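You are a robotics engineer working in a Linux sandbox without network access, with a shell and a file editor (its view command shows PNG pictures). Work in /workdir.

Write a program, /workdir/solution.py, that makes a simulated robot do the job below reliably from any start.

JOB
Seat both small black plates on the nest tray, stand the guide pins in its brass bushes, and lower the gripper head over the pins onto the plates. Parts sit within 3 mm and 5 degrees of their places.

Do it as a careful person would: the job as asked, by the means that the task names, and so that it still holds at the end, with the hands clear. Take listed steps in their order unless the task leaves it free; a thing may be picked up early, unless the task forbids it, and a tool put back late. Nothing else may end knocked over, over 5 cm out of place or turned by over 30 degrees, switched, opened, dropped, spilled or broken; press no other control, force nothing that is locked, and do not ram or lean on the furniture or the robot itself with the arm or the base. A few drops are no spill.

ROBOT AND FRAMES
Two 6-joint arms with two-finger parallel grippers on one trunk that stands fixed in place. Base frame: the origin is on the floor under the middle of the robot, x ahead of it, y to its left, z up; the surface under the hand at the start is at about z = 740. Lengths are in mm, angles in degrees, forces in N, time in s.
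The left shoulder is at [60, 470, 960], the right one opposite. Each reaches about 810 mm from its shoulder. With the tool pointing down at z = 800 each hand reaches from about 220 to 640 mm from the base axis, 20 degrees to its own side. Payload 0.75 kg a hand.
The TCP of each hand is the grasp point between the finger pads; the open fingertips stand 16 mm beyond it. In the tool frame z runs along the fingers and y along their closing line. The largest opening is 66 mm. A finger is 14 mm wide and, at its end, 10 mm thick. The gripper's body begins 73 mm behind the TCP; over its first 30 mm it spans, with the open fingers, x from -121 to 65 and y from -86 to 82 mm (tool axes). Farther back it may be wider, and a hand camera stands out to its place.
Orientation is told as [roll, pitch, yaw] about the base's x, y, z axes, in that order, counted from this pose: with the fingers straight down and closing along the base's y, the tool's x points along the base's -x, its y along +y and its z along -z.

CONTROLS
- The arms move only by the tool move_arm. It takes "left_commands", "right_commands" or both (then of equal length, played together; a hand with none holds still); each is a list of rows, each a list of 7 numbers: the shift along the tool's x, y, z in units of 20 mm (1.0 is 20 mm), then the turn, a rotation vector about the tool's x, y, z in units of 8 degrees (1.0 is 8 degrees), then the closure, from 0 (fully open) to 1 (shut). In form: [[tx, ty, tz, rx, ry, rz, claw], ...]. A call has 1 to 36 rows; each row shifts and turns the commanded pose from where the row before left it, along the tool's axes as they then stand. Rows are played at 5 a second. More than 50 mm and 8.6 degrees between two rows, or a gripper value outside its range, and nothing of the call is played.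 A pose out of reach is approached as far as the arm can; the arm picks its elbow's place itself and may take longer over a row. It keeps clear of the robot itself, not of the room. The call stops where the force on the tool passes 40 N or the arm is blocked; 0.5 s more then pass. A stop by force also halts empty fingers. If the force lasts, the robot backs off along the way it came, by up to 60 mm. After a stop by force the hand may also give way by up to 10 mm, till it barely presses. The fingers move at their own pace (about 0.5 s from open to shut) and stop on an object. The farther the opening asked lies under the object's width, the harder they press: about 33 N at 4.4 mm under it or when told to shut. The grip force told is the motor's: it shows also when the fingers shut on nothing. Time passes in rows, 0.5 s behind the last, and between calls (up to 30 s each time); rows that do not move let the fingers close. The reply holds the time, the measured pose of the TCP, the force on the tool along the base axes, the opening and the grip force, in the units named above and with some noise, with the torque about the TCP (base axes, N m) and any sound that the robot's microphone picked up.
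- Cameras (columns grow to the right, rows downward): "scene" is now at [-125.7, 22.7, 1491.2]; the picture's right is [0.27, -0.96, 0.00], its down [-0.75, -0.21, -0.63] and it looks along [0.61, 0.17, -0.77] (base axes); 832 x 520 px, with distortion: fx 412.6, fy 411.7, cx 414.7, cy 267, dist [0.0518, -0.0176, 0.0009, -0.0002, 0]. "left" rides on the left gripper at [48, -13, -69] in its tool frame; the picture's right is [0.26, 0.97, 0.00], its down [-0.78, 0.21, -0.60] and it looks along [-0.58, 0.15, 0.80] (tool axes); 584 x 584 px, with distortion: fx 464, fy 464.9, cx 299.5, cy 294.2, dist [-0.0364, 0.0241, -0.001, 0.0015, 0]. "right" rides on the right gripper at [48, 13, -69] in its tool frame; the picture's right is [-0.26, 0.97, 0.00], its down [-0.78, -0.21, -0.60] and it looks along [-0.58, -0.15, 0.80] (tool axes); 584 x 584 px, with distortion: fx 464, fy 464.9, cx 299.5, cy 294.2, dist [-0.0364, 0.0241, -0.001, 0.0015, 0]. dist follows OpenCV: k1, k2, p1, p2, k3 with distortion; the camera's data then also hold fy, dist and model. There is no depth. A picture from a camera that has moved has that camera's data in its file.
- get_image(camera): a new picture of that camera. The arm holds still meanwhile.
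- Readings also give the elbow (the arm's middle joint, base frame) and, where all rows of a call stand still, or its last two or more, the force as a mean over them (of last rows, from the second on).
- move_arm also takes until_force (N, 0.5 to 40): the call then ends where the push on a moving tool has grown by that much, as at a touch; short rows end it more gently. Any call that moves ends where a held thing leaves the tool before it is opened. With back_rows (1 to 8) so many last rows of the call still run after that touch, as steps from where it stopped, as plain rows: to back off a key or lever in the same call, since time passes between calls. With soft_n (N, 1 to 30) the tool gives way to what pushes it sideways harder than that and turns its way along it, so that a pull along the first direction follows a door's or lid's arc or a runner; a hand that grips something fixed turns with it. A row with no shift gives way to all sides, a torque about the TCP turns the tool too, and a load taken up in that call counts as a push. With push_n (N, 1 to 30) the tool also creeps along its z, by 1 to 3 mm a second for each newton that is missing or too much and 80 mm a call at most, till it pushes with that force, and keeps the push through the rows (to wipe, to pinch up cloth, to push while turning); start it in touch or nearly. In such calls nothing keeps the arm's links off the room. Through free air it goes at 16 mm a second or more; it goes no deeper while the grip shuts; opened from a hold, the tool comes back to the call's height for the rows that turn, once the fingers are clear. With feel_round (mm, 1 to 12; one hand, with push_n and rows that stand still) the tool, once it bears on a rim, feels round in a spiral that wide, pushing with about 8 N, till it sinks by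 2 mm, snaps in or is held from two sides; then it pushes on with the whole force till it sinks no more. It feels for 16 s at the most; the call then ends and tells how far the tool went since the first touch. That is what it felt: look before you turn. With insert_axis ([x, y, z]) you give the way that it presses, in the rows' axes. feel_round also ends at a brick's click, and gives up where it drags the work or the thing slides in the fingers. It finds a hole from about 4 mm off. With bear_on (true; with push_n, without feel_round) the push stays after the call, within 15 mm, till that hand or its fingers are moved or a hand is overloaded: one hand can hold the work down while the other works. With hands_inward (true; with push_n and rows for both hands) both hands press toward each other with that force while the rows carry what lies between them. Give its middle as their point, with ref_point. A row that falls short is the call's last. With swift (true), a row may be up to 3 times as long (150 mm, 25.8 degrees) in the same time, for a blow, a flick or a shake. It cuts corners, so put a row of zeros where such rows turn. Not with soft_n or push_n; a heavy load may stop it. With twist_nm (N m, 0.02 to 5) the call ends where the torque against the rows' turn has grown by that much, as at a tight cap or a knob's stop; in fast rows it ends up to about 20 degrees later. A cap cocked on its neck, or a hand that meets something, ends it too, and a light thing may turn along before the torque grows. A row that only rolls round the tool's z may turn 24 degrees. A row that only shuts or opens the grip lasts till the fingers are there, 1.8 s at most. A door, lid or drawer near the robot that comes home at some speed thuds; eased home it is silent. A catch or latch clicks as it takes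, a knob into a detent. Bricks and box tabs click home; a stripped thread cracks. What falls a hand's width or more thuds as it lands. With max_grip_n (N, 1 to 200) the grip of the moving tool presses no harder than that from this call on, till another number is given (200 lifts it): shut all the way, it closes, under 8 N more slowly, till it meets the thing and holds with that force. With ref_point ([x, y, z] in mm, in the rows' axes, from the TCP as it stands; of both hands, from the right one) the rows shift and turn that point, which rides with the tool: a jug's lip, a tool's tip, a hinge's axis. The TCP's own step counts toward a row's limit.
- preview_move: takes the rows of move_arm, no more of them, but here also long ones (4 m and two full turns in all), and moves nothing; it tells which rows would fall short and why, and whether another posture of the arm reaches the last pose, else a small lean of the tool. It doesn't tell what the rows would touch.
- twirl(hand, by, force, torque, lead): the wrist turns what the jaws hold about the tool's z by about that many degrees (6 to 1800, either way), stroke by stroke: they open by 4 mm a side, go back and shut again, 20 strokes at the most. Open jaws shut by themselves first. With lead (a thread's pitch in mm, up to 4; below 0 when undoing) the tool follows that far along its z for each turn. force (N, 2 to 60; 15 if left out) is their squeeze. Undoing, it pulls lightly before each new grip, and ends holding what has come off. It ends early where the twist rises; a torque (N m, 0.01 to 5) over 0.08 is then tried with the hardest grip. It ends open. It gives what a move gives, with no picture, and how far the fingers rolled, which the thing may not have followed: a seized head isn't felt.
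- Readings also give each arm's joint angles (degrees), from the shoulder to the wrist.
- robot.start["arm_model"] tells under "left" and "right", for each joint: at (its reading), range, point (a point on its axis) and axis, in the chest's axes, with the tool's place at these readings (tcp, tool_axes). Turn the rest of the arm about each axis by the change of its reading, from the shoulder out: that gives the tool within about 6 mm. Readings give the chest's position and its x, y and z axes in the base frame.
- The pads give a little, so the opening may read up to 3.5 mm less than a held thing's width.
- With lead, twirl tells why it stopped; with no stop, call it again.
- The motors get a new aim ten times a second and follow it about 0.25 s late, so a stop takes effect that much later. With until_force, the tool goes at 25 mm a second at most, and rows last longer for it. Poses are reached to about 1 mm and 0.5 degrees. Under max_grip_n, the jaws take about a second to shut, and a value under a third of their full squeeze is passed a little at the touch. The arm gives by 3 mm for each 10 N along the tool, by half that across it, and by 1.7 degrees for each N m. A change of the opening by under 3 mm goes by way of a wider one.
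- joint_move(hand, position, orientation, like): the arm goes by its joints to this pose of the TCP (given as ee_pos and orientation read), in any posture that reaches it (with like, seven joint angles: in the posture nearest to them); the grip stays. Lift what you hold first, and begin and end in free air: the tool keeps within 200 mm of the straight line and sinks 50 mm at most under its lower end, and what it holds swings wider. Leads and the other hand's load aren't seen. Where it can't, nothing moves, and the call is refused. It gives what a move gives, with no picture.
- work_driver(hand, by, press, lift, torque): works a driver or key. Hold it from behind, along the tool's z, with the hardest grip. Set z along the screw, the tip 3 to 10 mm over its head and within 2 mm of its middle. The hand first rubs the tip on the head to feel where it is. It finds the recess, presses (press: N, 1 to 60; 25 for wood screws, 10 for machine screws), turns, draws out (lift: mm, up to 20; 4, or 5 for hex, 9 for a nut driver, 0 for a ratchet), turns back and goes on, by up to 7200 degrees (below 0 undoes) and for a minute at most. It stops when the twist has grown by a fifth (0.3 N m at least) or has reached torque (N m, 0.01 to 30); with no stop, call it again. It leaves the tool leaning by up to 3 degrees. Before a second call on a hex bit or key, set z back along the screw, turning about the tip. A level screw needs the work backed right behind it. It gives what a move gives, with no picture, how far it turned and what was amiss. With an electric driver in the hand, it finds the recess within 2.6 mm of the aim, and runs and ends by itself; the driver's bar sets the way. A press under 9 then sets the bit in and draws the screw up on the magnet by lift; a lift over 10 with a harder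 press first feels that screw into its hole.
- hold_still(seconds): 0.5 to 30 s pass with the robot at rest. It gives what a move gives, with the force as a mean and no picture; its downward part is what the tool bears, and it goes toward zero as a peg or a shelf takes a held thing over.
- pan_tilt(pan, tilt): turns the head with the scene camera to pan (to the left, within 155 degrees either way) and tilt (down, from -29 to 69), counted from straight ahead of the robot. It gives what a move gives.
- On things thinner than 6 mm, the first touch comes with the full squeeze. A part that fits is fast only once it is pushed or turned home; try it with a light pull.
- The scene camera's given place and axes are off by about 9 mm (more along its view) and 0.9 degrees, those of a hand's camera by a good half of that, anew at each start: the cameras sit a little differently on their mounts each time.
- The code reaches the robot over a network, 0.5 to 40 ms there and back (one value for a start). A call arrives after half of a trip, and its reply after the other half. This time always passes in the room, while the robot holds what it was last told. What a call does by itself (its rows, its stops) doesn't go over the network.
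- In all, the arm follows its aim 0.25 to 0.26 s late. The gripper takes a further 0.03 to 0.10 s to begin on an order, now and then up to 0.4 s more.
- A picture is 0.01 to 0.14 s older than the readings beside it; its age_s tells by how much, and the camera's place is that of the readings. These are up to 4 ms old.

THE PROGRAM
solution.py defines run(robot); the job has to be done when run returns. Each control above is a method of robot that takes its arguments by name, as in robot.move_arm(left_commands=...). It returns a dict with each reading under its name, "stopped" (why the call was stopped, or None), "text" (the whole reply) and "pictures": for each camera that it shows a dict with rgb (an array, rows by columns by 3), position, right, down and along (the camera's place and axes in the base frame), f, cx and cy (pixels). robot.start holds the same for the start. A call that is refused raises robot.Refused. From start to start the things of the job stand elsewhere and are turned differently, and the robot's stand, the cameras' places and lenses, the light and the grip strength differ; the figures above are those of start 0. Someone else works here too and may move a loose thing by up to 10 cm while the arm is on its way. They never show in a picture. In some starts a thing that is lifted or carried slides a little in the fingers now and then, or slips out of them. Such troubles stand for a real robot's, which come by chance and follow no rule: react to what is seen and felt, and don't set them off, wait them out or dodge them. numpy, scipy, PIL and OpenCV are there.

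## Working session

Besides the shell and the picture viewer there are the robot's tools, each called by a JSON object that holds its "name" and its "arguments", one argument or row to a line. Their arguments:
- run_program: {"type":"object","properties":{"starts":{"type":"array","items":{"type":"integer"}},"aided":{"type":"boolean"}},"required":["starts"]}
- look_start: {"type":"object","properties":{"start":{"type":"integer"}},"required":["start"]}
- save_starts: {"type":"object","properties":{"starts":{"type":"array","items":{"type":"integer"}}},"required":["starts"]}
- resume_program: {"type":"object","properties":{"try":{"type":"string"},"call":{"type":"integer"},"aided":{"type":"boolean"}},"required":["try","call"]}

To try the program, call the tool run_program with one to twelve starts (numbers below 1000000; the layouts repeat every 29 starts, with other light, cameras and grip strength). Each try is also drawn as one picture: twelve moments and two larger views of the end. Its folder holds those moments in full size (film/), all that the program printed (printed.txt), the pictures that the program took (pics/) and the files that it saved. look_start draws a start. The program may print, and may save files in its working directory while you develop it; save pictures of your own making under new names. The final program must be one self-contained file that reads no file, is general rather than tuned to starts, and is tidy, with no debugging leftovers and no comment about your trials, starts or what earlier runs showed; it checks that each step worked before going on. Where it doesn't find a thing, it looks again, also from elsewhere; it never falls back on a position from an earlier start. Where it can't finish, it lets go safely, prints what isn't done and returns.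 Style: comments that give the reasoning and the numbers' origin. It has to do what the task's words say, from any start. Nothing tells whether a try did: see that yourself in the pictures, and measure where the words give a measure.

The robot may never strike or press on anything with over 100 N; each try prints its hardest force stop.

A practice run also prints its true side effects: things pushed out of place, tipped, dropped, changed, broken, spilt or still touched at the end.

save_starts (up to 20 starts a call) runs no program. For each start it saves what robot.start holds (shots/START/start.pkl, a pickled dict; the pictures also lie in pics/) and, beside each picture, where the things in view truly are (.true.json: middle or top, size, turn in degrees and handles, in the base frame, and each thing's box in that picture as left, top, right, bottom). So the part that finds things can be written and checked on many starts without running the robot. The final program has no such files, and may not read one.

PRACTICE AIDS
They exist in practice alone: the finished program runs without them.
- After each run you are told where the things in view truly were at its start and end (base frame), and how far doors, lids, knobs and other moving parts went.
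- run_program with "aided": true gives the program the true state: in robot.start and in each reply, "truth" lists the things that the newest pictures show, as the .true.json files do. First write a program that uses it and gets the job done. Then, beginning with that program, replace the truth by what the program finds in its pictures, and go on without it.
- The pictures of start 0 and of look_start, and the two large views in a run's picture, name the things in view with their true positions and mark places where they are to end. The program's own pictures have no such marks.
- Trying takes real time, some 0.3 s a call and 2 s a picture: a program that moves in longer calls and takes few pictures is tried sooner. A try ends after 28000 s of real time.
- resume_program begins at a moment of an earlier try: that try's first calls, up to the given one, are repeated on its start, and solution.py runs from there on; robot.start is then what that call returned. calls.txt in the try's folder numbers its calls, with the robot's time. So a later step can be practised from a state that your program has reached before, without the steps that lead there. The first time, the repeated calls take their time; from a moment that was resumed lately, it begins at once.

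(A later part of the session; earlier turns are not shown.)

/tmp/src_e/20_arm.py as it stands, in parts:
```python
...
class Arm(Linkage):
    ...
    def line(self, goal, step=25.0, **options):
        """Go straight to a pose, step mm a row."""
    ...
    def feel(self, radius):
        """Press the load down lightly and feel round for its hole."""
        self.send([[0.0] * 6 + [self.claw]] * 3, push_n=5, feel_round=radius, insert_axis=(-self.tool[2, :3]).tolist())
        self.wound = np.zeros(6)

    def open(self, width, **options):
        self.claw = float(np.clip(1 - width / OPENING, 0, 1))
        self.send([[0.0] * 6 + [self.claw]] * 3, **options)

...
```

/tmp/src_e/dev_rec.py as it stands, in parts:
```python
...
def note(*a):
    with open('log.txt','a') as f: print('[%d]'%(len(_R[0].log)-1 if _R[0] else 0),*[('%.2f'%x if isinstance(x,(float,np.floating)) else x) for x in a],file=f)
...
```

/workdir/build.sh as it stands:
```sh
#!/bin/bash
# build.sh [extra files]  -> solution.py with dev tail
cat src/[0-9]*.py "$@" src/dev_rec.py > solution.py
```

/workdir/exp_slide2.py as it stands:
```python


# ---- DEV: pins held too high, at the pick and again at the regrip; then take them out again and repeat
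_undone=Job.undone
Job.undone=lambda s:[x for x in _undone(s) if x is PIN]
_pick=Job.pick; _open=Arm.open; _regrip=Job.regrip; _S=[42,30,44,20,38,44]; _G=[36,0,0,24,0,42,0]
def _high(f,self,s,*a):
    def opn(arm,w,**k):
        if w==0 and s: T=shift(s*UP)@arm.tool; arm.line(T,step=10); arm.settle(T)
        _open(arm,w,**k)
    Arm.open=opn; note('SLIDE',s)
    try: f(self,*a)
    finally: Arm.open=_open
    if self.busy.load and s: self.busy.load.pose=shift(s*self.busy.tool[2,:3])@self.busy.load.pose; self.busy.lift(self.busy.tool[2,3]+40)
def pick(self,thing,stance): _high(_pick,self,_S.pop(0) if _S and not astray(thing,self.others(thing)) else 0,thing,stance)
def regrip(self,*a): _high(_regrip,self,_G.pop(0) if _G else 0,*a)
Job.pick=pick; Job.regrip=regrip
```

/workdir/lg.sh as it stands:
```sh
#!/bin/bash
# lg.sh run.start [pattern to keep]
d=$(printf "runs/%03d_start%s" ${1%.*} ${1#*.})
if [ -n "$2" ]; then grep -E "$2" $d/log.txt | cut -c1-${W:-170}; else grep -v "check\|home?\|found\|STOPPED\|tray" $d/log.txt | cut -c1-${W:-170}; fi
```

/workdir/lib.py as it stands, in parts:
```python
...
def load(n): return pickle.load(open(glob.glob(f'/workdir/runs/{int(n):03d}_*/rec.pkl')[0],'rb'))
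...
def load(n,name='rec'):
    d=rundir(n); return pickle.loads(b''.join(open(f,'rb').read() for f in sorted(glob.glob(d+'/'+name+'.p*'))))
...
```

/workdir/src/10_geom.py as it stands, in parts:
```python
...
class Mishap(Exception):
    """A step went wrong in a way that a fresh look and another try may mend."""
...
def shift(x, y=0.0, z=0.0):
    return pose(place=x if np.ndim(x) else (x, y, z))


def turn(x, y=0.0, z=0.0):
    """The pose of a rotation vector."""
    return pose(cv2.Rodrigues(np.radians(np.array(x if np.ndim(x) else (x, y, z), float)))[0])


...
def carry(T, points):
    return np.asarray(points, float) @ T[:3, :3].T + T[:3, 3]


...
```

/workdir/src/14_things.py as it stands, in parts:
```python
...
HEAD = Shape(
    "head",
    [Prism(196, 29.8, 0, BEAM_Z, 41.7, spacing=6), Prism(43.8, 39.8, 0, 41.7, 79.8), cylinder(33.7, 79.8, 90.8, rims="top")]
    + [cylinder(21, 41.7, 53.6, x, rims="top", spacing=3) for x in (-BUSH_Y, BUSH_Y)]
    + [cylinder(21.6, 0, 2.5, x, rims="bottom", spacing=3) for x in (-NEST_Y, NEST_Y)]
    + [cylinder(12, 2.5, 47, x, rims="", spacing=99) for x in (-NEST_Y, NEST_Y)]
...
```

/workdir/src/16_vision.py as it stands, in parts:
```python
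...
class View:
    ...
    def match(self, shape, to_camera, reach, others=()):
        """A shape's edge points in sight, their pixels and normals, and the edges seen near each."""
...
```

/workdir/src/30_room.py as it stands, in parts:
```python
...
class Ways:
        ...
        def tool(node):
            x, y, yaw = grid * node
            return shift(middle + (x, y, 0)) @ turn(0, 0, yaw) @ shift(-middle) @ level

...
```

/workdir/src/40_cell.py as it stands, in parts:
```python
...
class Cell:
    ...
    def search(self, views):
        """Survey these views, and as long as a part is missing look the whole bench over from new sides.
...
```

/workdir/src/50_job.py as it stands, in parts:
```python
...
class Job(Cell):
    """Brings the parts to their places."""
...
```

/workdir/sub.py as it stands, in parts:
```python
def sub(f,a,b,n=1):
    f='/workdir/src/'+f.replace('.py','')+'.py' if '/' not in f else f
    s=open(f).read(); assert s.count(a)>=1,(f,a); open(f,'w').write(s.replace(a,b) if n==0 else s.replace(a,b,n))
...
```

```bash
cd /workdir && cat > /tmp/e1.py <<'EOF'
import glob,re,numpy as np
n=0; errs=[]
for d in sorted(glob.glob('runs/0[345]*/log.txt')):
    L=open(d).read().split('\n'); h=None
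    for l in L:
        if '] held' in l: h=l
        m=re.match(r'\[(\d+)\] gauge (\S+)',l)
        if m and h:
            q=re.search(r'\[([^\[\]]*)\] \(\[([^\]]*)\]',h)
            if not q: continue
            b=float(q.group(1).split()[2]); t=float(q.group(2).split(',')[2]); s=float(m.group(2)); n+=1; errs.append(s-(b-t))
            if abs(s-(b-t))>4 or s>5: print(d,m.group(1),'gauge',s,'true',round(b-t,1))
print(n,np.percentile(errs,[5,50,95]))
EOF
python /tmp/e1.py
cat > /tmp/e2.py <<'EOF'
import glob,re
# all feel calls: how many ended high in the air (from calls.txt we only have times)
import itertools
for d in sorted(glob.glob('runs/0[34]*/log.txt')):
    for l in open(d):
        m=re.match(r'\[(\d+)\] FELT \[\s*(\S+)\s+(\S+)\s+(\S+)',l)
        if m and float(m.group(4))>6: print(d,l.strip())
EOF
python /tmp/e2.py | head -40
```

```text
runs/035_start24/log.txt 188 gauge 21.9 true 20.7
runs/035_start28/log.txt 236 gauge 17.2 true 21.9
runs/040_start35/log.txt 173 gauge 8.35 true 8.1
runs/041_start28/log.txt 156 gauge 24.94 true 24.6
runs/043_start13/log.txt 320 gauge 59.97 true 0.0
runs/045_start48/log.txt 186 gauge 31.18 true 29.8
runs/045_start51/log.txt 201 gauge 3.53 true -1.3
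runs/045_start52/log.txt 198 gauge 44.48 true 44.1
runs/046_start19/log.txt 162 gauge 42.99 true 41.6
runs/046_start19/log.txt 207 gauge 28.08 true 28.3
runs/046_start19/log.txt 248 gauge 42.35 true 41.3
runs/046_start19/log.txt 293 gauge 20.06 true 18.7
runs/046_start19/log.txt 345 gauge 42.12 true 42.4
runs/046_start19/log.txt 390 gauge 36.94 true 35.9
runs/046_start23/log.txt 144 gauge 42.49 true 42.0
runs/046_start23/log.txt 184 gauge 28.51 true 29.1
runs/046_start23/log.txt 227 gauge 45.08 true 44.2
runs/046_start23/log.txt 267 gauge 21.78 true 19.5
runs/046_start23/log.txt 315 gauge 43.63 true 42.8
runs/046_start23/log.txt 359 gauge 38.23 true 38.4
runs/052_start1019/log.txt 106 gauge 44.34 true 43.4
runs/052_start1019/log.txt 124 gauge 36.17 true 35.0
runs/052_start1019/log.txt 137 gauge 3.39 true -0.8
runs/052_start1019/log.txt 185 gauge 63.66 true 57.5
runs/052_start3/log.txt 95 gauge 58.95 true 53.9
runs/052_start3/log.txt 114 gauge 12.35 true 24.7
runs/052_start3/log.txt 153 gauge 29.63 true 28.8
runs/052_start5/log.txt 119 gauge 29.5 true 29.0
runs/052_start5/log.txt 136 gauge 35.46 true 35.2
runs/052_start5/log.txt 183 gauge 42.04 true 43.2
runs/052_start8/log.txt 95 gauge 39.91 true 40.3
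runs/052_start8/log.txt 110 gauge 36.36 true 35.1
runs/052_start8/log.txt 156 gauge 29.93 true 29.1
105 [-0.838  0.53   3.116]
runs/034_start24/log.txt [189] FELT [ 4.8 -0.1 35.9 -0.1  0.9 -0.2] [-11.2   5.1  10.2]
runs/034_start24/log.txt [239] FELT [ 2.6  0.4 17.1 -0.8  0.6 -0.4] [0.  0.6 0.6]
runs/034_start28/log.txt [190] FELT [ 5.6  2.  17.  -0.3 -1.2 -0.9] [-3.4  0.   5.2]
runs/034_start28/log.txt [215] FELT [ 4.1  2.2 13.7 -0.  -1.2 -1.6] [-1.6 -5.9  5.6]
runs/045_start52/log.txt [202] FELT [13.1 -2.6 18.7 -0.1 -0.2  0.1] [-3.5  3.6 10. ]
runs/045_start52/log.txt [205] FELT [ 6.7 -4.5 19.  -0.4 -0.6 -0. ] [-1.2  2.6  6.6]
runs/045_start52/log.txt [237] FELT [10.7  0.9  8.3  1.8 -0.9 -0.2] [ 1.3 -0.5  1.6]
runs/047_start34/log.txt [253] FELT [ 2.2 -0.6 16.6 -0.7  1.4  0.2] [-5.   3.7  7.2]
```

```bash
cd /workdir && cat > /tmp/e.py <<'EOF'
from sub import sub
sub('50_job','''        arm.feel(1)
        slide, held = arm.tool[2, 3] - tool[2, 3], arm.load.pose
''','''        slide, held = np.inf, arm.load.pose
        for _ in range(4):  # the joints' friction too can pass for a touch, but not twice at one height
            arm.feel(1)
            before, slide = slide, arm.tool[2, 3] - tool[2, 3]
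            note('  felt', slide)  # DEV
            if slide <= 12 or before - slide < 2:
                break
''')
EOF
PYTHONPATH=.:$PYTHONPATH python /tmp/e.py; sed -n '/def gauge/,/def lower/p' src/50_job.py
python - <<'EOF'
s=open('/workdir/exp_slide2.py').read()
s=s.replace("_S=[42,30,44,20,38,44]; _G=[36,0,0,24,0,42,0]","_S=[54,30,44,20,38,44]; _G=[0,24,0,0,0,42,0]")
open('/workdir/exp_slide2.py','w').write(s)
EOF
./build.sh exp_slide2.py
```

```text
    def gauge(self, arm, goal):
        """Find out how far a pin has slid, by setting its foot on the tray's base beside the bush.

        Returns False if it had to be gripped anew, as that grip has yet to be gauged.
        """
        tool = goal @ inverse(arm.load.pose)
        inward = 5 * unit((self.tray.middle - goal[:3, 3]) * (1, 1, 0))  # to the middle of the free part
        aside = min((shift(inward + x * self.tray.pose[:3, 0]) @ tool for x in (-35, 35)),
                    key=lambda T: np.linalg.norm(T[:3, 3] - SHOULDER[arm.side]))
        arm.line(shift((arm.tool[2, 3] - tool[2, 3]) * UP) @ aside, step=10)
        arm.line(shift((PIN_SLIDE + 7) * UP) @ aside, step=10)  # feeling goes 80 mm at most
        slide, held = np.inf, arm.load.pose
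        for _ in range(4):  # the joints' friction too can pass for a touch, but not twice at one height
            arm.feel(1)
            before, slide = slide, arm.tool[2, 3] - tool[2, 3]
            note('  felt', slide)  # DEV
            if slide <= 12 or before - slide < 2:
                break
        arm.load.pose = shift(-slide * arm.tool[2, :3]) @ held
        note('gauge', slide, arm.miss(arm.q, aside, (0, 0, 0)) / MISS_WEIGHTS, arm.force)  # DEV
        if slide > 12:  # held near its top, it would swing aside on the bush's rim
            self.regrip(arm, shift((carry(arm.tool, arm.load.middle) - carry(goal, PIN.middle)) * (1, 1, 0)) @ goal, held)
            return False
        arm.lift(arm.tool[2, 3] + ENTRY[PIN][0] + 6)
        return True

    def regrip(self, arm, T, held):
        """Let a pin stand on its foot near the pose T, which sets it upright, and take it again as it was held."""
        arm.open(28)
        view = self.picture(arm)
        seen = refine(Thing(PIN, T), [view], (24, 12, 6, 3), (3, 3, 0.5, 0.3, 0.3, 0.3), self.others(None))
        keep('stood', view, [seen]); note('stood', seen.score, seen.support, seen.middle - carry(T, PIN.middle), seen.middle, truth('pin', seen.middle))  # DEV
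        T = seen.pose if seen.score > FAIR_SCORE[PIN] else T
        tool = T @ inverse(held)
        arm.settle(shift((arm.tool[2, 3] - tool[2, 3]) * UP) @ tool, tolerance=1.2, tries=4)
        arm.sink(tool)
        arm.open(0)
        if arm.lost():
            raise Mishap("the pin fell over")
        arm.load.pose = inverse(arm.tool) @ T
        arm.load.pose[1, 3] -= arm.load.middle[1]

    def lower(self, arm, goal, heights, final):
```

{"name": "run_program", "arguments": {
  "starts": [3,8,11,20],
  "aided": true
}}

```text
start 3: the simulator could not run this start; take another

start 8: the simulator could not run this start; take another

start 11: the simulator could not run this start; take another

start 20: the simulator could not run this start; take another
```

```bash
cd /workdir; python -c "import ast;ast.parse(open('solution.py').read());print('parses')"; df -h /workdir /tmp; du -sh runs; free -g; ls -la runs | tail -8; ps aux --sort=-%mem | head -5
```

```text
parses
Filesystem      Size  Used Avail Use% Mounted on
/dev/vda        252G   11G   71G  14% /
/dev/vda        252G   11G   71G  14% /
8.3G	runs
               total        used        free      shared  buff/cache   available
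Mem:               3           0           3           0           0           3
Swap:              0           0           0
drwxr-xr-x   4 agent agent 4096 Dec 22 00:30 052_start1019
drwxr-xr-x   4 agent agent 4096 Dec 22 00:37 052_start3
drwxr-xr-x   4 agent agent 4096 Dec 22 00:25 052_start5
drwxr-xr-x   4 agent agent 4096 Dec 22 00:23 052_start8
drwxr-xr-x   4 agent agent 4096 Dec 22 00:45 053_start11
drwxr-xr-x   4 agent agent 4096 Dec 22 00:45 053_start20
drwxr-xr-x   4 agent agent 4096 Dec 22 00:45 053_start3
drwxr-xr-x   4 agent agent 4096 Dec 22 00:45 053_start8
USER       PID %CPU %MEM    VSZ   RSS TTY      STAT START   TIME COMMAND
root         1  0.7  0.3  68752 13836 ?        S<Ll Dec21   3:51 /process_api --firecracker-init --addr 0.0.0.0:2024 --max-ws-buffer-size 32768 --block-local-connections --log-vsock-port 5002 --control-vsock-port 5001 --listen-vsock-port 2024 --tcp-readiness-only --auth-required
agent     1288  0.0  0.1   5960  4856 ?        Ss   Dec21   0:01 bash /dev/fd/3
agent     7757  0.0  0.1   7112  4228 ?        R    00:52   0:00 ps aux --sort=-%mem
```

```bash
cd /workdir && ls -la runs/053_start3 runs/053_start3/* | head -30; for s in 3 8 11 20; do echo == $s; tail -3 runs/053_start$s/*.txt | cut -c1-200; done
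```

```text
-rw-r--r-- 1 agent agent   5330 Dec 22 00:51 runs/053_start3/log.txt
-rw-r--r-- 1 agent agent      0 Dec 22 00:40 runs/053_start3/printed.txt
-rw-r--r-- 1 agent agent 124508 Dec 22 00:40 runs/053_start3/solution.py

runs/053_start3:
total 156
drwxr-xr-x   4 agent agent   4096 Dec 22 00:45 .
drwxr-xr-x 161 agent agent   4096 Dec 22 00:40 ..
drwxr-xr-x   2 agent agent  12288 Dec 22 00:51 .link
-rw-r--r--   1 agent agent   5330 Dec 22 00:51 log.txt
drwxr-xr-x   2 agent agent   4096 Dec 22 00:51 pics
-rw-r--r--   1 agent agent      0 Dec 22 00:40 printed.txt
-rw-r--r--   1 agent agent 124508 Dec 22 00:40 solution.py

runs/053_start3/pics:
total 17360
drwxr-xr-x 2 agent agent   4096 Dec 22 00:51 .
drwxr-xr-x 4 agent agent   4096 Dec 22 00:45 ..
-rw-r--r-- 1 agent agent    274 Jan  1  1970 000_left.json
-rw-r--r-- 1 agent agent 411808 Jan  1  1970 000_left.png
-rw-r--r-- 1 agent agent    274 Jan  1  1970 000_right.json
-rw-r--r-- 1 agent agent 382756 Jan  1  1970 000_right.png
-rw-r--r-- 1 agent agent    274 Jan  1  1970 000_scene.json
-rw-r--r-- 1 agent agent 510513 Jan  1  1970 000_scene.png
-rw-r--r-- 1 agent agent    272 Jan  1  1970 005_scene.json
-rw-r--r-- 1 agent agent 515762 Jan  1  1970 005_scene.png
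-rw-r--r-- 1 agent agent    278 Jan  1  1970 009_left.json
-rw-r--r-- 1 agent agent 380620 Jan  1  1970 009_left.png
-rw-r--r-- 1 agent agent    273 Jan  1  1970 014_left.json
-rw-r--r-- 1 agent agent 412820 Jan  1  1970 014_left.png
== 3
== 8
== 11
== 20tail: option used in invalid context -- 3
tail: option used in invalid context -- 3
tail: option used in invalid context -- 3
tail: option used in invalid context -- 3
```

```bash
cd /workdir && for s in 3 8 11 20; do echo == $s; grep -E 'SLIDE|felt|gauge|stood|MISHAP|after' runs/053_start$s/log.txt | cut -c1-150; tail -n 1 runs/053_start$s/log.txt | cut -c1-150; done
```

```text
== 3
[73] SLIDE 54
[103]   felt 54.28
[104]   felt 53.87
[104] gauge 53.87 [ 1.5 -0.7 53.9 -0.2 -0.4 -0.5] [ 2.3 -1.5  6.9]
[104] SLIDE 0
[108] stood 0.69 103 [0.5 0.  0.4] [333.1 265.3 800.6] ([331.0, 269.0, 801.0], 78.0, 0)
[123]   felt -0.00
[123] gauge -0.00 [ 0.3 -1.7 -0.  -0.1  0.1 -0.4] [-0.3  0.2  5.6]
[130] after 0.83 82 [ 0.5 -0.2  0.6] tilt 0.61 True ([365.0, 274.0, 801.0], 78.0, 0)
[130] SLIDE 30
[155]   felt 29.83
[156]   felt 29.75
[156] gauge 29.75 [-1.4 -0.7 29.7 -0.3 -0.5 -0.1] [ 2.9 -2.8  6.4]
[156] SLIDE 24
[159] stood 0.65 100 [ 1.  -0.2  0.1] [329.9 106.5 801. ] ([329.0, 110.0, 801.0], 97.0, 0)
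[180]   felt 23.32
[181]   felt 23.42
[181] gauge 23.42 [-1.5 -0.6 23.4 -0.2 -0.2 -0.7] [ 3.  -4.1  6.5]
[181] SLIDE 0
[184] stood 0.59 99 [ 0.4 -0.1  0.3] [329.6 106.9 801. ] ([329.0, 110.0, 801.0], 97.0, 0)
[197] tray 0.92 259 [-0.  -0.1  0.3  0.   0.  -0.1]
== 8
[72] SLIDE 54
[99]   felt 53.18
[100]   felt 52.59
[100] gauge 52.59 [ 0.2 -2.7 52.6  0.3 -0.  -0. ] [ 2.1 -1.7  3.7]
[100] SLIDE 0
[103] stood 0.68 103 [0.9 1.5 0.3] [329.1 271.1 800.4] ([330.0, 268.0, 801.0], 78.0, 0)
[112]   felt 1.05
[112] gauge 1.05 [ 1.9 -0.5  1.1 -0.1 -0.1  0.5] [ 1.1 -0.9  9.3]
[122] after 0.78 82 [ 0.6 -0.1 -0.1] tilt 0.83 True ([365.0, 274.0, 801.0], 77.0, 0)
[122] SLIDE 30
[148]   felt 30.67
[149]   felt 30.86
[149] gauge 30.86 [-0.1 -3.4 30.9 -0.  -0.3 -1. ] [-2.   3.3  4.6]
[149] SLIDE 24
[152] stood 0.59 100 [0.8 0.  0.5] [330.4 110.5 801.5] ([330.0, 108.0, 801.0], 75.0, 0)
[172]   felt 25.66
[173]   felt 25.31
[173] gauge 25.31 [ 1.  -2.9 25.3 -0.1  0.1 -0.6] [ 1.5 -1.5  7.8]
[173] SLIDE 0
[176] stood 0.70 100 [2.2 0.1 0.4] [332.8 111.6 801. ] ([332.0, 109.0, 801.0], 74.0, 0)
[185] tray 0.94 218 [ 0.6 -0.7  0.6 -0.1  0.   0. ]
== 11
[72] SLIDE 54
[97]   felt 55.26
[98]   felt 54.74
[98] gauge 54.74 [ 0.3 -1.4 54.7  0.1 -0.2 -0.5] [-0.1  0.5  4.4]
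[98] SLIDE 0
[102] stood 0.68 104 [0.1 1.1 0.3] [280.5 269.5 800.9] ([280.0, 269.0, 801.0], 78.0, 0)
[112]   felt -0.14
[112] gauge -0.14 [ 0.8 -1.  -0.1  0.3 -0.  -0. ] [-0.7  1.2  5.7]
[120] after 0.86 82 [ 0.5 -0.1 -0.1] tilt 0.72 True ([315.0, 274.0, 801.0], 78.0, 0)
[120] SLIDE 30
[143]   felt 27.38
[144]   felt 27.36
[144] gauge 27.36 [ 1.2 -2.2 27.4 -0.4 -0.1  0.1] [ 0.8 -0.9  5.4]
[144] SLIDE 24
[147] stood 0.57 100 [-1.8 -0.7  0.1] [280.3 109.  801. ] ([278.0, 109.0, 801.0], 90.0, 0)
[165]   felt 23.14
[166]   felt 23.57
[166] gauge 23.57 [-1.5 -1.1 23.6  0.  -0.1 -0. ] [-1.   1.2  3.7]
[166] SLIDE 0
[169] stood 0.68 99 [ 0.2 -1.   0.3] [280.4 109.  801.6] ([279.0, 109.0, 801.0], 90.0, 0)
[176] PUT True 0.00 28.80 [  0.6 -84.   60.5]
== 20
[72] SLIDE 54
[97]   felt 54.33
[98]   felt 53.24
[98] gauge 53.24 [ 1.3 -0.9 53.2 -0.  -0.2 -0.9] [-0.5  0.7  6.1]
[98] SLIDE 0
[101] stood 0.70 100 [-0.4  0.4  0.4] [277.7 221.7 800.4] ([281.0, 219.0, 801.0], -77.0, 0)
[112]   felt -0.32
[112] gauge -0.32 [ 5.  -4.8 -0.3  0.1 -1.2  0.6] [ 0.8 -1.2  7.1]
[122] after 0.79 84 [0.5 0.2 1.3] tilt 0.51 True ([315.0, 224.0, 801.0], -76.0, 0)
[122] SLIDE 30
[147]   felt 30.19
[148]   felt 29.49
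[148] gauge 29.49 [ 0.6 -0.1 29.5  0.5 -0.7 -0.6] [0.6 2.1 7.7]
[148] SLIDE 24
[151] stood 0.56 102 [0.  0.6 0.1] [278.8  64.4 800.9] ([281.0, 61.0, 801.0], -77.0, 0)
[166]   felt 24.21
[167]   felt 23.99
[167] gauge 23.99 [-2.2 -8.5 24.   0.2 -0.3 -1.4] [-1.9 -4.7  2.5]
[167] SLIDE 0
[167] SLIDE 0
```

```bash
cd /workdir && rm -rf runs/053_start*/pics; cat > exp_drop2.py <<'EOF'


# ---- DEV: let pins go near the tray; plates and pins only
_undone=Job.undone
Job.undone=lambda s:[x for x in _undone(s) if x is not HEAD]
_gauge=Job.gauge; _rng=[]; _left=[3]
def gauge(self,arm,goal):
    if not _rng: _rng.append(np.random.default_rng(int(abs(self.robot.start['left_ee_pos'][0])*10)))
    r=_rng[0]
    if _left[0] and r.random()<.85:
        _left[0]-=1
        T=shift(carry(arm.tool,arm.load.middle)+(r.uniform(-5,70),r.uniform(-30,30),-35))@turn(r.uniform(-10,10),r.uniform(-12,4),0)@shift(-carry(arm.tool,arm.load.middle))@arm.tool
        arm.line(T,step=10); note('DROP',carry(arm.tool,arm.load.middle))
        arm.open(24); arm.open(0); raise Mishap('dropped')
    return _gauge(self,arm,goal)
Job.gauge=gauge
EOF
./build.sh exp_drop2.py
```

```text
(no output)
```

{"name": "run_program", "arguments": {
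  "starts": [2,7,14,22],
  "aided": true
}}

```text
start 2: the program ran to its end; ended at 653 s after 276 calls; force stops 0; side effects: none; picture: runs/054_start2/film.png
truly, at the start (base frame, mm): small black plate middle [528.0, 161.0, 760.0], turned -101.0 degrees; guide pin middle [356.0, 92.0, 792.0], turned -86.0 degrees; small black plate middle [518.0, -18.0, 744.0], turned -61.0 degrees; guide pin middle [406.0, 95.0, 792.0], turned -86.0 degrees; gripper head middle [592.0, 287.0, 789.0], turned -17.0 degrees; red plug middle [442.0, 452.0, 746.0], turned -90.0 degrees; blue plug middle [374.0, 452.0, 746.0], turned -90.0 degrees; parking stand middle [542.0, 297.0, 761.0], turned -99.0 degrees; pin block middle [381.0, 94.0, 752.0], turned -86.0 degrees; nest tray middle [365.0, 240.0, 757.0], turned -90.0 degrees; yellow plug middle [306.0, 452.0, 746.0], turned -90.0 degrees; blue plug middle [408.0, 542.0, 746.0], turned -90.0 degrees; red plug middle [476.0, 542.0, 746.0], turned -90.0 degrees; yellow plug middle [340.0, 542.0, 746.0], turned -90.0 degrees; brown mailer left inner wall middle [403.0, -239.0, 741.0], turned to -0.0 degrees (shut 90.0, open 0.0); case middle [514.0, -121.0, 748.0], turned -51.0 degrees
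truly, at the end (base frame, mm): small black plate middle [365.0, 208.0, 772.0], turned -90.0 degrees; guide pin middle [365.0, 324.0, 801.0], turned -90.0 degrees; small black plate middle [365.0, 272.0, 772.0], turned 90.0 degrees; guide pin middle [365.0, 156.0, 801.0], turned -57.0 degrees; gripper head middle [592.0, 287.0, 789.0], turned -17.0 degrees; brown mailer right front ear middle [330.0, -514.0, 741.0], turned to -0.0 degrees (shut 90.0, open 0.0); yellow plug middle [340.0, 542.0, 746.0], turned -90.0 degrees; yellow plug middle [306.0, 452.0, 746.0], turned -90.0 degrees; brown mailer right outer wall middle [403.0, -527.0, 741.0], turned to -0.0 degrees (shut 90.0, open 0.0); blue plug middle [374.0, 452.0, 746.0], turned -90.0 degrees; brown mailer right wall top middle [403.0, -560.0, 741.0], turned to -0.0 degrees (shut 90.0, open 0.0); blue plug middle [408.0, 542.0, 746.0], turned -90.0 degrees; brown mailer front wall middle [329.0, -415.0, 741.0], turned to 0.0 degrees (shut 90.0, open 0.0); brown mailer right inner wall middle [403.0, -591.0, 741.0], turned to -0.0 degrees (shut 90.0, open 0.0); brown mailer middle [403.0, -415.0, 741.0], turned -90.0 degrees; red plug middle [442.0, 452.0, 746.0], turned -90.0 degrees
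truly, parts that move: brown mailer left inner wall turns from 90 (shut) to 0 (open) degrees: -0 at the start, -0 to -0 on the way, -0 at the end; brown mailer right front ear turns from 90 (shut) to 0 (open) degrees: -0 at the start, -0 to -0 on the way, -0 at the end; brown mailer right outer wall turns from 90 (shut) to 0 (open) degrees: -0 at the start, -0 to -0 on the way, -0 at the end; brown mailer right wall top turns from 90 (shut) to 0 (open) degrees: -0 at the start, -0 to -0 on the way, -0 at the end; brown mailer right inner wall turns from 90 (shut) to 0 (open) degrees: -0 at the start, -0 to -0 on the way, -0 at the end; brown mailer front wall turns from 90 (shut) to 0 (open) degrees: 0 at the start, 0 to 0 on the way, 0 at the end; brown mailer right back ear turns from 90 (shut) to 0 (open) degrees: 0 at the start, 0 to 0 on the way, 0 at the end; brown mailer back wall turns from 90 (shut) to 0 (open) degrees: -0 at the start, -0 to -0 on the way, -0 at the end
Trouble: dropped.
The plates are seated, the pins stand in the bushes, and the head rests on the plates.
calls 277 pics 57 cpu 200

start 7: the program ran to its end; ended at 1443 s after 562 calls; force stops 0; side effects: none; picture: runs/054_start7/film.png
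truly, at the start (base frame, mm): small black plate middle [536.0, -135.0, 753.0], turned -110.0 degrees; guide pin middle [314.0, -122.0, 792.0], turned -85.0 degrees; small black plate middle [379.0, -230.0, 752.0], turned -166.0 degrees; guide pin middle [364.0, -118.0, 792.0], turned -85.0 degrees; gripper head middle [465.0, 115.0, 785.0], turned -81.0 degrees; nest tray middle [315.0, 40.0, 757.0], turned -90.0 degrees; case middle [387.0, -325.0, 748.0], turned -121.0 degrees; red plug middle [392.0, 251.0, 746.0], turned -90.0 degrees; parking stand middle [555.0, 45.0, 761.0], turned -90.0 degrees; blue plug middle [324.0, 251.0, 746.0], turned -90.0 degrees; brown mailer left inner wall middle [353.0, -439.0, 741.0], turned to -0.0 degrees (shut 90.0, open 0.0); brown mailer left wall top middle [353.0, -470.0, 741.0], turned to -0.0 degrees (shut 90.0, open 0.0); yellow plug middle [256.0, 251.0, 746.0], turned -90.0 degrees; brown mailer left back ear middle [426.0, -515.0, 741.0], turned to 0.0 degrees (shut 90.0, open 0.0); brown mailer left lid wing middle [500.0, -522.0, 741.0], turned to 0.0 degrees (shut 90.0, open 0.0); ribbed rest middle [467.0, -90.0, 748.0], turned -91.0 degrees
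truly, at the end (base frame, mm): small black plate middle [315.0, 8.0, 772.0], turned 90.0 degrees; guide pin middle [306.0, 101.0, 760.0], turned -88.0 degrees; small black plate middle [315.0, 72.0, 772.0], turned 90.0 degrees; guide pin middle [315.0, -44.0, 801.0], turned 107.0 degrees; gripper head middle [465.0, 115.0, 785.0], turned -81.0 degrees; brown mailer left outer wall middle [353.0, -502.0, 741.0], turned to -0.0 degrees (shut 90.0, open 0.0); brown mailer left front ear middle [280.0, -515.0, 741.0], turned to -0.0 degrees (shut 90.0, open 0.0); brown mailer left wall top middle [353.0, -470.0, 741.0], turned to -0.0 degrees (shut 90.0, open 0.0); brown mailer left inner wall middle [353.0, -439.0, 741.0], turned to -0.0 degrees (shut 90.0, open 0.0); brown mailer left back ear middle [426.0, -515.0, 741.0], turned to 0.0 degrees (shut 90.0, open 0.0); brown mailer middle [353.0, -615.0, 741.0], turned -90.0 degrees; brown mailer front wall middle [279.0, -615.0, 741.0], turned to 0.0 degrees (shut 90.0, open 0.0); brown mailer back wall middle [428.0, -615.0, 741.0], turned to -0.0 degrees (shut 90.0, open 0.0); blue plug middle [358.0, 341.0, 746.0], turned -90.0 degrees; brown mailer left lid wing middle [500.0, -522.0, 741.0], turned to 0.0 degrees (shut 90.0, open 0.0); yellow plug middle [290.0, 341.0, 746.0], turned -90.0 degrees
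truly, parts that move: brown mailer left inner wall turns from 90 (shut) to 0 (open) degrees: -0 at the start, -0 to -0 on the way, -0 at the end; brown mailer left wall top turns from 90 (shut) to 0 (open) degrees: -0 at the start, -0 to -0 on the way, -0 at the end; brown mailer left back ear turns from 90 (shut) to 0 (open) degrees: 0 at the start, 0 to 0 on the way, 0 at the end; brown mailer left lid wing turns from 90 (shut) to 0 (open) degrees: 0 at the start, 0 to 0 on the way, 0 at the end; brown mailer left outer wall turns from 90 (shut) to 0 (open) degrees: -0 at the start, -0 to -0 on the way, -0 at the end; brown mailer left front ear turns from 90 (shut) to 0 (open) degrees: -0 at the start, -0 to -0 on the way, -0 at the end; brown mailer front wall turns from 90 (shut) to 0 (open) degrees: 0 at the start, 0 to 0 on the way, 0 at the end; brown mailer back wall turns from 90 (shut) to 0 (open) degrees: -0 at the start, -0 to -0 on the way, -0 at the end
Trouble: dropped.
Trouble: dropped.
Trouble: dropped.
Trouble: no hand can bring the pin to its place.
Trouble: no hand can bring the pin to its place.
Trouble: no hand can bring the pin to its place.
Trouble: no hand can bring the pin to its place.
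Stopped because no hand can bring the pin to its place. Not in place: pin.
calls 563 pics 122 cpu 622

start 14: the program ran to its end; ended at 1781 s after 686 calls; force stops 0; side effects: none; picture: runs/054_start14/film.png
truly, at the start (base frame, mm): small black plate middle [458.0, -34.0, 752.0], turned 147.0 degrees; guide pin middle [300.0, 71.0, 792.0], turned -81.0 degrees; small black plate middle [471.0, 295.0, 744.0], turned 32.0 degrees; guide pin middle [349.0, 79.0, 792.0], turned -81.0 degrees; gripper head middle [665.0, 212.0, 785.0], turned -73.0 degrees; pin block middle [324.0, 75.0, 752.0], turned -81.0 degrees; case middle [429.0, -124.0, 748.0], turned -67.0 degrees; ribbed rest middle [455.0, 115.0, 748.0], turned -90.0 degrees; case middle [542.0, -84.0, 748.0], turned -72.0 degrees; brown mailer left inner wall middle [353.0, -239.0, 741.0], turned to -0.0 degrees (shut 90.0, open 0.0); nest tray middle [315.0, 240.0, 757.0], turned -90.0 degrees; brown mailer left wall top middle [353.0, -270.0, 741.0], turned to -0.0 degrees (shut 90.0, open 0.0); blue plug middle [324.0, 451.0, 746.0], turned -90.0 degrees; yellow plug middle [256.0, 451.0, 746.0], turned -90.0 degrees; red plug middle [392.0, 451.0, 746.0], turned -90.0 degrees; brown mailer left outer wall middle [353.0, -302.0, 741.0], turned to -0.0 degrees (shut 90.0, open 0.0)
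truly, at the end (base frame, mm): small black plate middle [315.0, 208.0, 772.0], turned -90.0 degrees; guide pin middle [244.0, 440.0, 746.0], turned -66.0 degrees; small black plate middle [315.0, 272.0, 772.0], turned -90.0 degrees; guide pin middle [315.0, 156.0, 801.0], turned 63.0 degrees; gripper head middle [665.0, 212.0, 785.0], turned -73.0 degrees; blue plug middle [358.0, 541.0, 746.0], turned -90.0 degrees; brown mailer right outer wall middle [353.0, -528.0, 741.0], turned to -0.0 degrees (shut 90.0, open 0.0); blue plug middle [324.0, 451.0, 746.0], turned -90.0 degrees; brown mailer right wall top middle [353.0, -560.0, 741.0], turned to -0.0 degrees (shut 90.0, open 0.0); yellow plug middle [290.0, 541.0, 746.0], turned -90.0 degrees; brown mailer right front ear middle [280.0, -515.0, 741.0], turned to -0.0 degrees (shut 90.0, open 0.0); red plug middle [392.0, 451.0, 746.0], turned -90.0 degrees; brown mailer right inner wall middle [353.0, -591.0, 741.0], turned to -0.0 degrees (shut 90.0, open 0.0); red plug middle [426.0, 541.0, 746.0], turned -90.0 degrees; yellow plug middle [250.0, 466.0, 746.0], turned -118.0 degrees; brown mailer right back ear middle [426.0, -515.0, 741.0], turned to 0.0 degrees (shut 90.0, open 0.0)
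truly, parts that move: brown mailer left inner wall turns from 90 (shut) to 0 (open) degrees: -0 at the start, -0 to -0 on the way, -0 at the end; brown mailer left wall top turns from 90 (shut) to 0 (open) degrees: -0 at the start, -0 to -0 on the way, -0 at the end; brown mailer left outer wall turns from 90 (shut) to 0 (open) degrees: -0 at the start, -0 to -0 on the way, -0 at the end; brown mailer right outer wall turns from 90 (shut) to 0 (open) degrees: -0 at the start, -0 to -0 on the way, -0 at the end; brown mailer right wall top turns from 90 (shut) to 0 (open) degrees: -0 at the start, -0 to -0 on the way, -0 at the end; brown mailer right front ear turns from 90 (shut) to 0 (open) degrees: -0 at the start, -0 to -0 on the way, -0 at the end; brown mailer right inner wall turns from 90 (shut) to 0 (open) degrees: -0 at the start, -0 to -0 on the way, -0 at the end; brown mailer right back ear turns from 90 (shut) to 0 (open) degrees: 0 at the start, 0 to 0 on the way, 0 at the end
Trouble: the plate doesn't sit in its place.
Trouble: dropped.
Trouble: dropped.
Trouble: no hand can bring the pin to its place.
Trouble: dropped.
Trouble: no hand can bring the pin to its place.
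Trouble: no hand can bring the pin to its place.
Trouble: no hand can bring the pin to its place.
Trouble: no hand can bring the pin to its place.
Stopped because no hand can bring the pin to its place. Not in place: pin.
calls 687 pics 151 cpu 674

start 22: the program ran to its end; ended at 1127 s after 471 calls; force stops 0; side effects: none; picture: runs/054_start22/film.png
truly, at the start (base frame, mm): small black plate middle [544.0, 118.0, 760.0], turned 102.0 degrees; guide pin middle [402.0, -20.0, 792.0], turned -99.0 degrees; small black plate middle [473.0, -105.0, 744.0], turned 81.0 degrees; guide pin middle [452.0, -27.0, 792.0], turned -99.0 degrees; gripper head middle [676.0, 156.0, 793.0], turned -117.0 degrees; pin block middle [427.0, -24.0, 752.0], turned -99.0 degrees; case middle [420.0, -205.0, 748.0], turned -87.0 degrees; nest tray middle [415.0, 140.0, 757.0], turned -90.0 degrees; case middle [540.0, -205.0, 748.0], turned -92.0 degrees; yellow plug middle [356.0, 351.0, 746.0], turned -90.0 degrees; brown mailer left inner wall middle [453.0, -339.0, 741.0], turned to -0.0 degrees (shut 90.0, open 0.0); blue plug middle [424.0, 351.0, 746.0], turned -90.0 degrees; ribbed rest middle [553.0, 126.0, 748.0], turned -92.0 degrees; brown mailer left wall top middle [453.0, -370.0, 741.0], turned to -0.0 degrees (shut 90.0, open 0.0); red plug middle [492.0, 351.0, 746.0], turned -90.0 degrees; brown mailer left front ear middle [380.0, -415.0, 741.0], turned to -0.0 degrees (shut 90.0, open 0.0)
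truly, at the end (base frame, mm): small black plate middle [414.0, 172.0, 772.0], turned 90.0 degrees; guide pin middle [415.0, 57.0, 801.0], turned -70.0 degrees; small black plate middle [415.0, 109.0, 772.0], turned -90.0 degrees; guide pin middle [414.0, 224.0, 801.0], turned -57.0 degrees; gripper head middle [676.0, 156.0, 793.0], turned -117.0 degrees; brown mailer front wall middle [379.0, -515.0, 741.0], turned to 0.0 degrees (shut 90.0, open 0.0); yellow plug middle [390.0, 441.0, 746.0], turned -90.0 degrees; brown mailer right front ear middle [380.0, -615.0, 741.0], turned to -0.0 degrees (shut 90.0, open 0.0); brown mailer left front ear middle [380.0, -415.0, 741.0], turned to -0.0 degrees (shut 90.0, open 0.0); brown mailer middle [453.0, -515.0, 741.0], turned -90.0 degrees; blue plug middle [458.0, 441.0, 746.0], turned -90.0 degrees; brown mailer right outer wall middle [453.0, -628.0, 741.0], turned to -0.0 degrees (shut 90.0, open 0.0); brown mailer left outer wall middle [453.0, -402.0, 741.0], turned to -0.0 degrees (shut 90.0, open 0.0); yellow plug middle [356.0, 351.0, 746.0], turned -90.0 degrees; brown mailer right wall top middle [453.0, -660.0, 741.0], turned to -0.0 degrees (shut 90.0, open 0.0); brown mailer left wall top middle [453.0, -370.0, 741.0], turned to -0.0 degrees (shut 90.0, open 0.0)
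truly, parts that move: brown mailer left inner wall turns from 90 (shut) to 0 (open) degrees: -0 at the start, -0 to -0 on the way, -0 at the end; brown mailer left wall top turns from 90 (shut) to 0 (open) degrees: -0 at the start, -0 to -0 on the way, -0 at the end; brown mailer left front ear turns from 90 (shut) to 0 (open) degrees: -0 at the start, -0 to -0 on the way, -0 at the end; brown mailer front wall turns from 90 (shut) to 0 (open) degrees: 0 at the start, 0 to 0 on the way, 0 at the end; brown mailer right front ear turns from 90 (shut) to 0 (open) degrees: -0 at the start, -0 to -0 on the way, -0 at the end; brown mailer right outer wall turns from 90 (shut) to 0 (open) degrees: -0 at the start, -0 to -0 on the way, -0 at the end; brown mailer left outer wall turns from 90 (shut) to 0 (open) degrees: -0 at the start, -0 to -0 on the way, -0 at the end; brown mailer right wall top turns from 90 (shut) to 0 (open) degrees: -0 at the start, -0 to -0 on the way, -0 at the end
Trouble: dropped.
Trouble: dropped.
Trouble: dropped.
Trouble: the pin is no longer where it was.
The plates are seated, the pins stand in the bushes, and the head rests on the plates.
calls 472 pics 84 cpu 403
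```

```bash
cd /workdir && cp /tmp/final_v1.py solution.py; for s in 7 14 22 2; do echo == $s; W=170 ./lg.sh 54.$s 'DROP|SLIDE|slid|PLAN pin|MISHAP|found pin [0-9]|hover pin|shut|after' | sed -n '/DROP/,$p' | head -48; done
```

```text
== 7
[191] DROP [354.9 123.3 851.1]
[193] MISHAP dropped
[203] DROP [328.8  96.4 850.4]
[205] MISHAP dropped
[218]   found pin 0.79 [298.2 104.5 759.5] [-9.9 89.5 -5.8] ([306.0, 101.0, 760.0], -88.0, 90)
[218] PLAN pin 0 inf None
[218] PLAN pin 1 0.00 ('right', 12, 0, 28)
[223] hover pin 0.86 0 moved [ 0.1  1.4 -0.2] ([364.0, -118.0, 792.0], -86.0, 0)
[229] hover pin 0.79 0 moved [ 0.9 -0.1 -0.2] ([364.0, -118.0, 792.0], -86.0, 0)
[230] shut 11.20 [-3.1 -1.7 -4.4] [-0.6  0.   2. ]
[240] DROP [370.4 -51.4 853.6]
[242] MISHAP dropped
[255]   found pin 0.90 [336.2 -88.1 746. ] [-7.3 89.7 -0.5] ([338.0, -93.0, 746.0], 95.0, 90)
[364]   found pin 0.79 [300.  104.5 759.5] [-5.4 89.8 -2.5] ([306.0, 101.0, 760.0], -88.0, 90)
[364] PLAN pin 0 inf None
[364] PLAN pin 1 inf None
[364] PLAN pin 0 inf None
[364] PLAN pin 1 inf None
[364] SLIDE ('right', array([-69.8,  -5.3,   0. ]))
[369] hover pin 0.90 34 moved [-1.6 -1.1  0. ] ([338.0, -93.0, 746.0], 95.0, 90)
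[376] slid [-58.1   3.1   0.1] [4.1 3.2 9.7]
[389]   found pin 0.91 [268.  -85.5 746. ] [-7.  89.7 -0.9] ([272.0, -89.0, 746.0], 95.0, 90)
[389] PLAN pin 0 inf None
[389] PLAN pin 1 inf None
[389] PLAN pin 0 20.57 ('right', 12, 5, 24)
[394] hover pin 0.89 22 moved [-0.7 -1.9  0. ] ([272.0, -89.0, 746.0], 95.0, 90)
[402] shut 10.90 [-0.1  0.8  1.2] [-0.2  0.1  3.8]
[424] after 0.89 26 [-4.6 -3.4  0. ] tilt 0.60 False ([312.0, -189.0, 746.0], -120.0, 90)
[424] PLAN pin 0 inf None
[424] PLAN pin 1 4.65 ('right', 12, 40, 28)
[430] hover pin 0.48 32 moved [5.4 0.7 0. ] ([312.0, -189.0, 746.0], -120.0, 90)
[434] shut 10.80 [-1.  -0.3  0.4] [ 2.6 -0.8  5.8]
[453] after 0.73 81 [-0.4  0.3  0.8] tilt 0.51 True ([315.0, -44.0, 801.0], 107.0, 0)
[453] PLAN pin 0 inf None
[453] SLIDE None
[464]   found pin 0.83 [296.3 104.9 759.5] [-9.1 89.6 -6.6] ([306.0, 101.0, 760.0], -88.0, 90)
[464] MISHAP no hand can bring the pin to its place
[478] PLAN pin 0 inf None
[487]   found pin 0.84 [297.3 104.7 759.5] [-9.7 89.5 -6. ] ([306.0, 101.0, 760.0], -88.0, 90)
[487] MISHAP no hand can bring the pin to its place
[501] PLAN pin 0 inf None
[501] SLIDE None
[510]   found pin 0.82 [297.  104.6 759.5] [-9.4 89.6 -6.2] ([306.0, 101.0, 760.0], -88.0, 90)
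[510] MISHAP no hand can bring the pin to its place
[524] PLAN pin 0 inf None
[524] SLIDE None
[533]   found pin 0.86 [297.  104.6 759.5] [-9.2 89.6 -6.5] ([306.0, 101.0, 760.0], -88.0, 90)
[533] MISHAP no hand can bring the pin to its place
== 14
[241] DROP [314.9 342.6 851.7]
[243] MISHAP dropped
[292]   found pin 0.78 [228.8 445.  746. ] [-37.   82.1  -1.2] ([244.0, 440.0, 746.0], -66.0, 90)
[292] PLAN pin 0 inf None
[292] PLAN pin 1 inf None
[292] PLAN pin 0 0.00 ('left', 12, 0, 28)
[297] hover pin 0.86 0 moved [-0.4  0.7 -0.3] ([349.0, 79.0, 792.0], -81.0, 0)
[301] hover pin 0.80 0 moved [ 0.2 -0.1 -0.5] ([349.0, 79.0, 792.0], -81.0, 0)
[302] shut 11.90 [ 0.1  0.5 -0. ] [ 0.6 -0.4  5.9]
[311] DROP [301.6 331.3 851.6]
[313] MISHAP dropped
[439] PLAN pin 0 inf None
[439] PLAN pin 1 inf None
[439] SLIDE None
[451]   found pin 0.83 [274.7 393.  746. ] [-29.2 -85.2  -6.1] ([288.0, 387.0, 746.0], -114.0, 90)
[451]   found pin 0.80 [229.9 444.4 746. ] [-37.5  81.8  -0.6] ([244.0, 440.0, 746.0], -66.0, 90)
[451] MISHAP no hand can bring the pin to its place
[466] PLAN pin 0 inf None
[466] PLAN pin 1 5.25 ('left', 12, 30, 28)
[471] hover pin 0.67 30 moved [0.2 1.4 0. ] ([288.0, 387.0, 746.0], -114.0, 90)
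[478] shut 10.90 [ 0.  -0.4 -0.7] [ 1.5 -0.5  3.6]
[486] DROP [347.8 155.1 848.5]
[488] MISHAP dropped
[501]   found pin 0.84 [319.2 122.6 767.5] [-99.6  11.1  -2.9] ([326.0, 115.0, 768.0], 164.0, 100)
[501] PLAN pin 0 inf None
[501] PLAN pin 1 2.94 ('left', 12, 45, 28)
[506] hover pin 0.70 32 moved [ 0.  -1.1  0. ] ([326.0, 115.0, 768.0], 164.0, 100)
[510] shut 10.90 [0.1 0.8 1.3] [ 3.1 -6.7  0.2]
[537] after 0.69 78 [-0.5 -0.2  0.2] tilt 0.48 True ([315.0, 156.0, 801.0], 63.0, 180)
[537] PLAN pin 0 inf None
[537] SLIDE None
[547]   found pin 0.82 [230.9 445.5 746. ] [-37.   82.   -1.1] ([244.0, 440.0, 746.0], -66.0, 90)
[547] MISHAP no hand can bring the pin to its place
[575] shut 45.30 [ 0.9  0.7 -0.3] [ 0.1 -0.1  4. ]
[593] after 0.95 104 [ 0.4 -0.2 -0. ] tilt 0.31 True ([315.0, 272.0, 772.0], -90.0, 0)
[593] PLAN pin 0 inf None
[603]   found pin 0.82 [232.  446.4 746. ] [-36.8  82.1  -1.4] ([244.0, 440.0, 746.0], -66.0, 90)
[603] MISHAP no hand can bring the pin to its place
[617] PLAN pin 0 inf None
[617] SLIDE None
[629]   found pin 0.81 [230.9 446.1 746. ] [-36.6  82.2  -1.6] ([244.0, 440.0, 746.0], -66.0, 90)
[629] MISHAP no hand can bring the pin to its place
[645] PLAN pin 0 inf None
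[645] SLIDE None
[657]   found pin 0.82 [230.8 445.1 746. ] [-37.2  82.   -0.9] ([244.0, 440.0, 746.0], -66.0, 90)
[657] MISHAP no hand can bring the pin to its place
[672] PLAN pin 0 inf None
[684]   found pin 0.82 [232.3 446.1 746. ] [-36.6  82.2  -1.5] ([244.0, 440.0, 746.0], -66.0, 90)
== 22
[201] DROP [489.6  42.8 849.6]
[203] MISHAP dropped
[216]   found pin 0.86 [447.5  73.4 759.5] [ -5.7 -89.8   2.2] ([443.0, 74.0, 760.0], -90.0, 90)
[216] PLAN pin 0 inf None
[216] PLAN pin 1 inf None
[216] PLAN pin 0 0.23 ('left', 12, 11, 28)
[222] hover pin 0.67 0 moved [ 0.5 -0.6 -0.2] ([402.0, -20.0, 792.0], -99.0, 0)
[230] hover pin 0.86 0 moved [0.1 0.3 0. ] ([402.0, -20.0, 792.0], -99.0, 0)
[231] shut 11.40 [-0.2 -1.9 -0.5] [-2.  3.  0.]
[241] DROP [476.9 240.1 852. ]
[243] MISHAP dropped
[262]   found pin 0.96 [571.4 232.2 746. ] [-6.5 89.8 -1.4] ([565.0, 234.0, 746.0], -86.0, 90)
[262] PLAN pin 1 inf None
[262] PLAN pin 0 6.64 ('left', 12, 21, 24)
[268] hover pin 0.92 28 moved [0.2 0.6 0. ] ([565.0, 234.0, 746.0], -86.0, 90)
[276] shut 10.80 [-0.3 -0.5  0.4] [-1.6  1.3  1.1]
[285] DROP [418.9 212.1 852.6]
[287] MISHAP dropped
[300]   found pin 0.97 [419.1 164.4 782. ] [-90.    0.8  -0.8] ([415.0, 167.0, 782.0], 180.0, 90)
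[300] PLAN pin 0 inf None
[300] PLAN pin 1 inf None
[300] PLAN pin 1 4.79 ('left', 12, 40, 28)
[305] hover pin 0.90 34 moved [ 0.2 -4.1  0. ] ([415.0, 167.0, 782.0], 180.0, 90)
[308] shut 10.70 [-0.1 -0.4 -0.4] [-3.   2.   1.3]
[332] after 0.65 61 [0.  0.2 0.2] tilt 0.36 True ([415.0, 57.0, 801.0], -70.0, 0)
[332] PLAN pin 0 inf None
[332] SLIDE ('left', array([25., -1.,  0.]))
[338] hover pin 0.68 32 moved [-0.8 -2.  -0. ] ([443.0, 74.0, 760.0], -90.0, 90)
[343] slid [28.3 -3.9 -6.9] [-5.8  5.1  3.9]
[355]   found pin 0.93 [474.9  67.1 759.5] [-27.6 -85.7   7.2] ([469.0, 69.0, 760.0], -103.0, 90)
[355] PLAN pin 0 21.07 ('left', 12, 7, 20)
[361] hover pin 0.92 30 moved [-1.9  0.3  0. ] ([469.0, 69.0, 760.0], -103.0, 90)
[366] shut 10.90 [-0.1  0.3  1.2] [ 3.8 -2.7  4.2]
[382] after 0.64 30 [ 4.6 -3.   0. ] tilt 1.83 False ([577.0, 298.0, 746.0], -60.0, 90)
[382] PLAN pin 0 4.71 ('left', 12, 40, 28)
[388] hover pin 0.00 32 moved [ 0.8 -0.7  0. ] ([664.0, 287.0, 746.0], -51.0, 90)
[388] MISHAP the pin is no longer where it was
[401]   found pin 0.78 [667.6 281.8 746. ] [-53.   72.8   1.6] ([664.0, 287.0, 746.0], -51.0, 90)
[401] PLAN pin 0 inf None
[401] SLIDE ('left', array([-35.9, -27.1,   0. ]))
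[406] hover pin 0.81 26 moved [1.5 1.8 0. ] ([664.0, 287.0, 746.0], -51.0, 90)
[412] slid [-10.1 -14.1  -0.9] [ 6.3 -0.1  8.7]
[425]   found pin 0.84 [647.8 260.  746. ] [-53.   72.7   1.7] ([645.0, 265.0, 746.0], -51.0, 90)
[425] PLAN pin 0 7.06 ('left', 12, 30, 24)
[431] hover pin 0.85 28 moved [3.1 3.  0. ] ([645.0, 265.0, 746.0], -51.0, 90)
[439] shut 10.70 [-0.5 -0.7 -1. ] [-6.9  4.7  1. ]
[458] after 0.68 69 [-0.1  0.1 -0.9] tilt 0.10 True ([414.0, 224.0, 801.0], -57.0, 0)
== 2
[211] DROP [441.  127.7 849.6]
[213] MISHAP dropped
[226]   found pin 0.91 [386.3 136.7 766. ] [-82.1  53.5  -6.3] ([382.0, 141.0, 766.0], 140.0, 82)
[226] PLAN pin 0 8.22 ('right', 12, 41, 18)
[232] hover pin 0.90 30 moved [-4.8 -4.4  0.6] ([382.0, 141.0, 766.0], 140.0, 82)
[232] PLAN pin 0 8.06 ('left', 12, 33, 18)
[239] hover pin 0.86 28 moved [ 4.2  2.5 -0.1] ([382.0, 141.0, 766.0], 140.0, 82)
[243] shut 10.80 [-1.1 -5.2  3.2] [-1.9  3.5 -0.6]
[263] after 0.77 79 [ 0.2 -0.2  0.7] tilt 0.45 True ([365.0, 156.0, 801.0], -57.0, 0)
```

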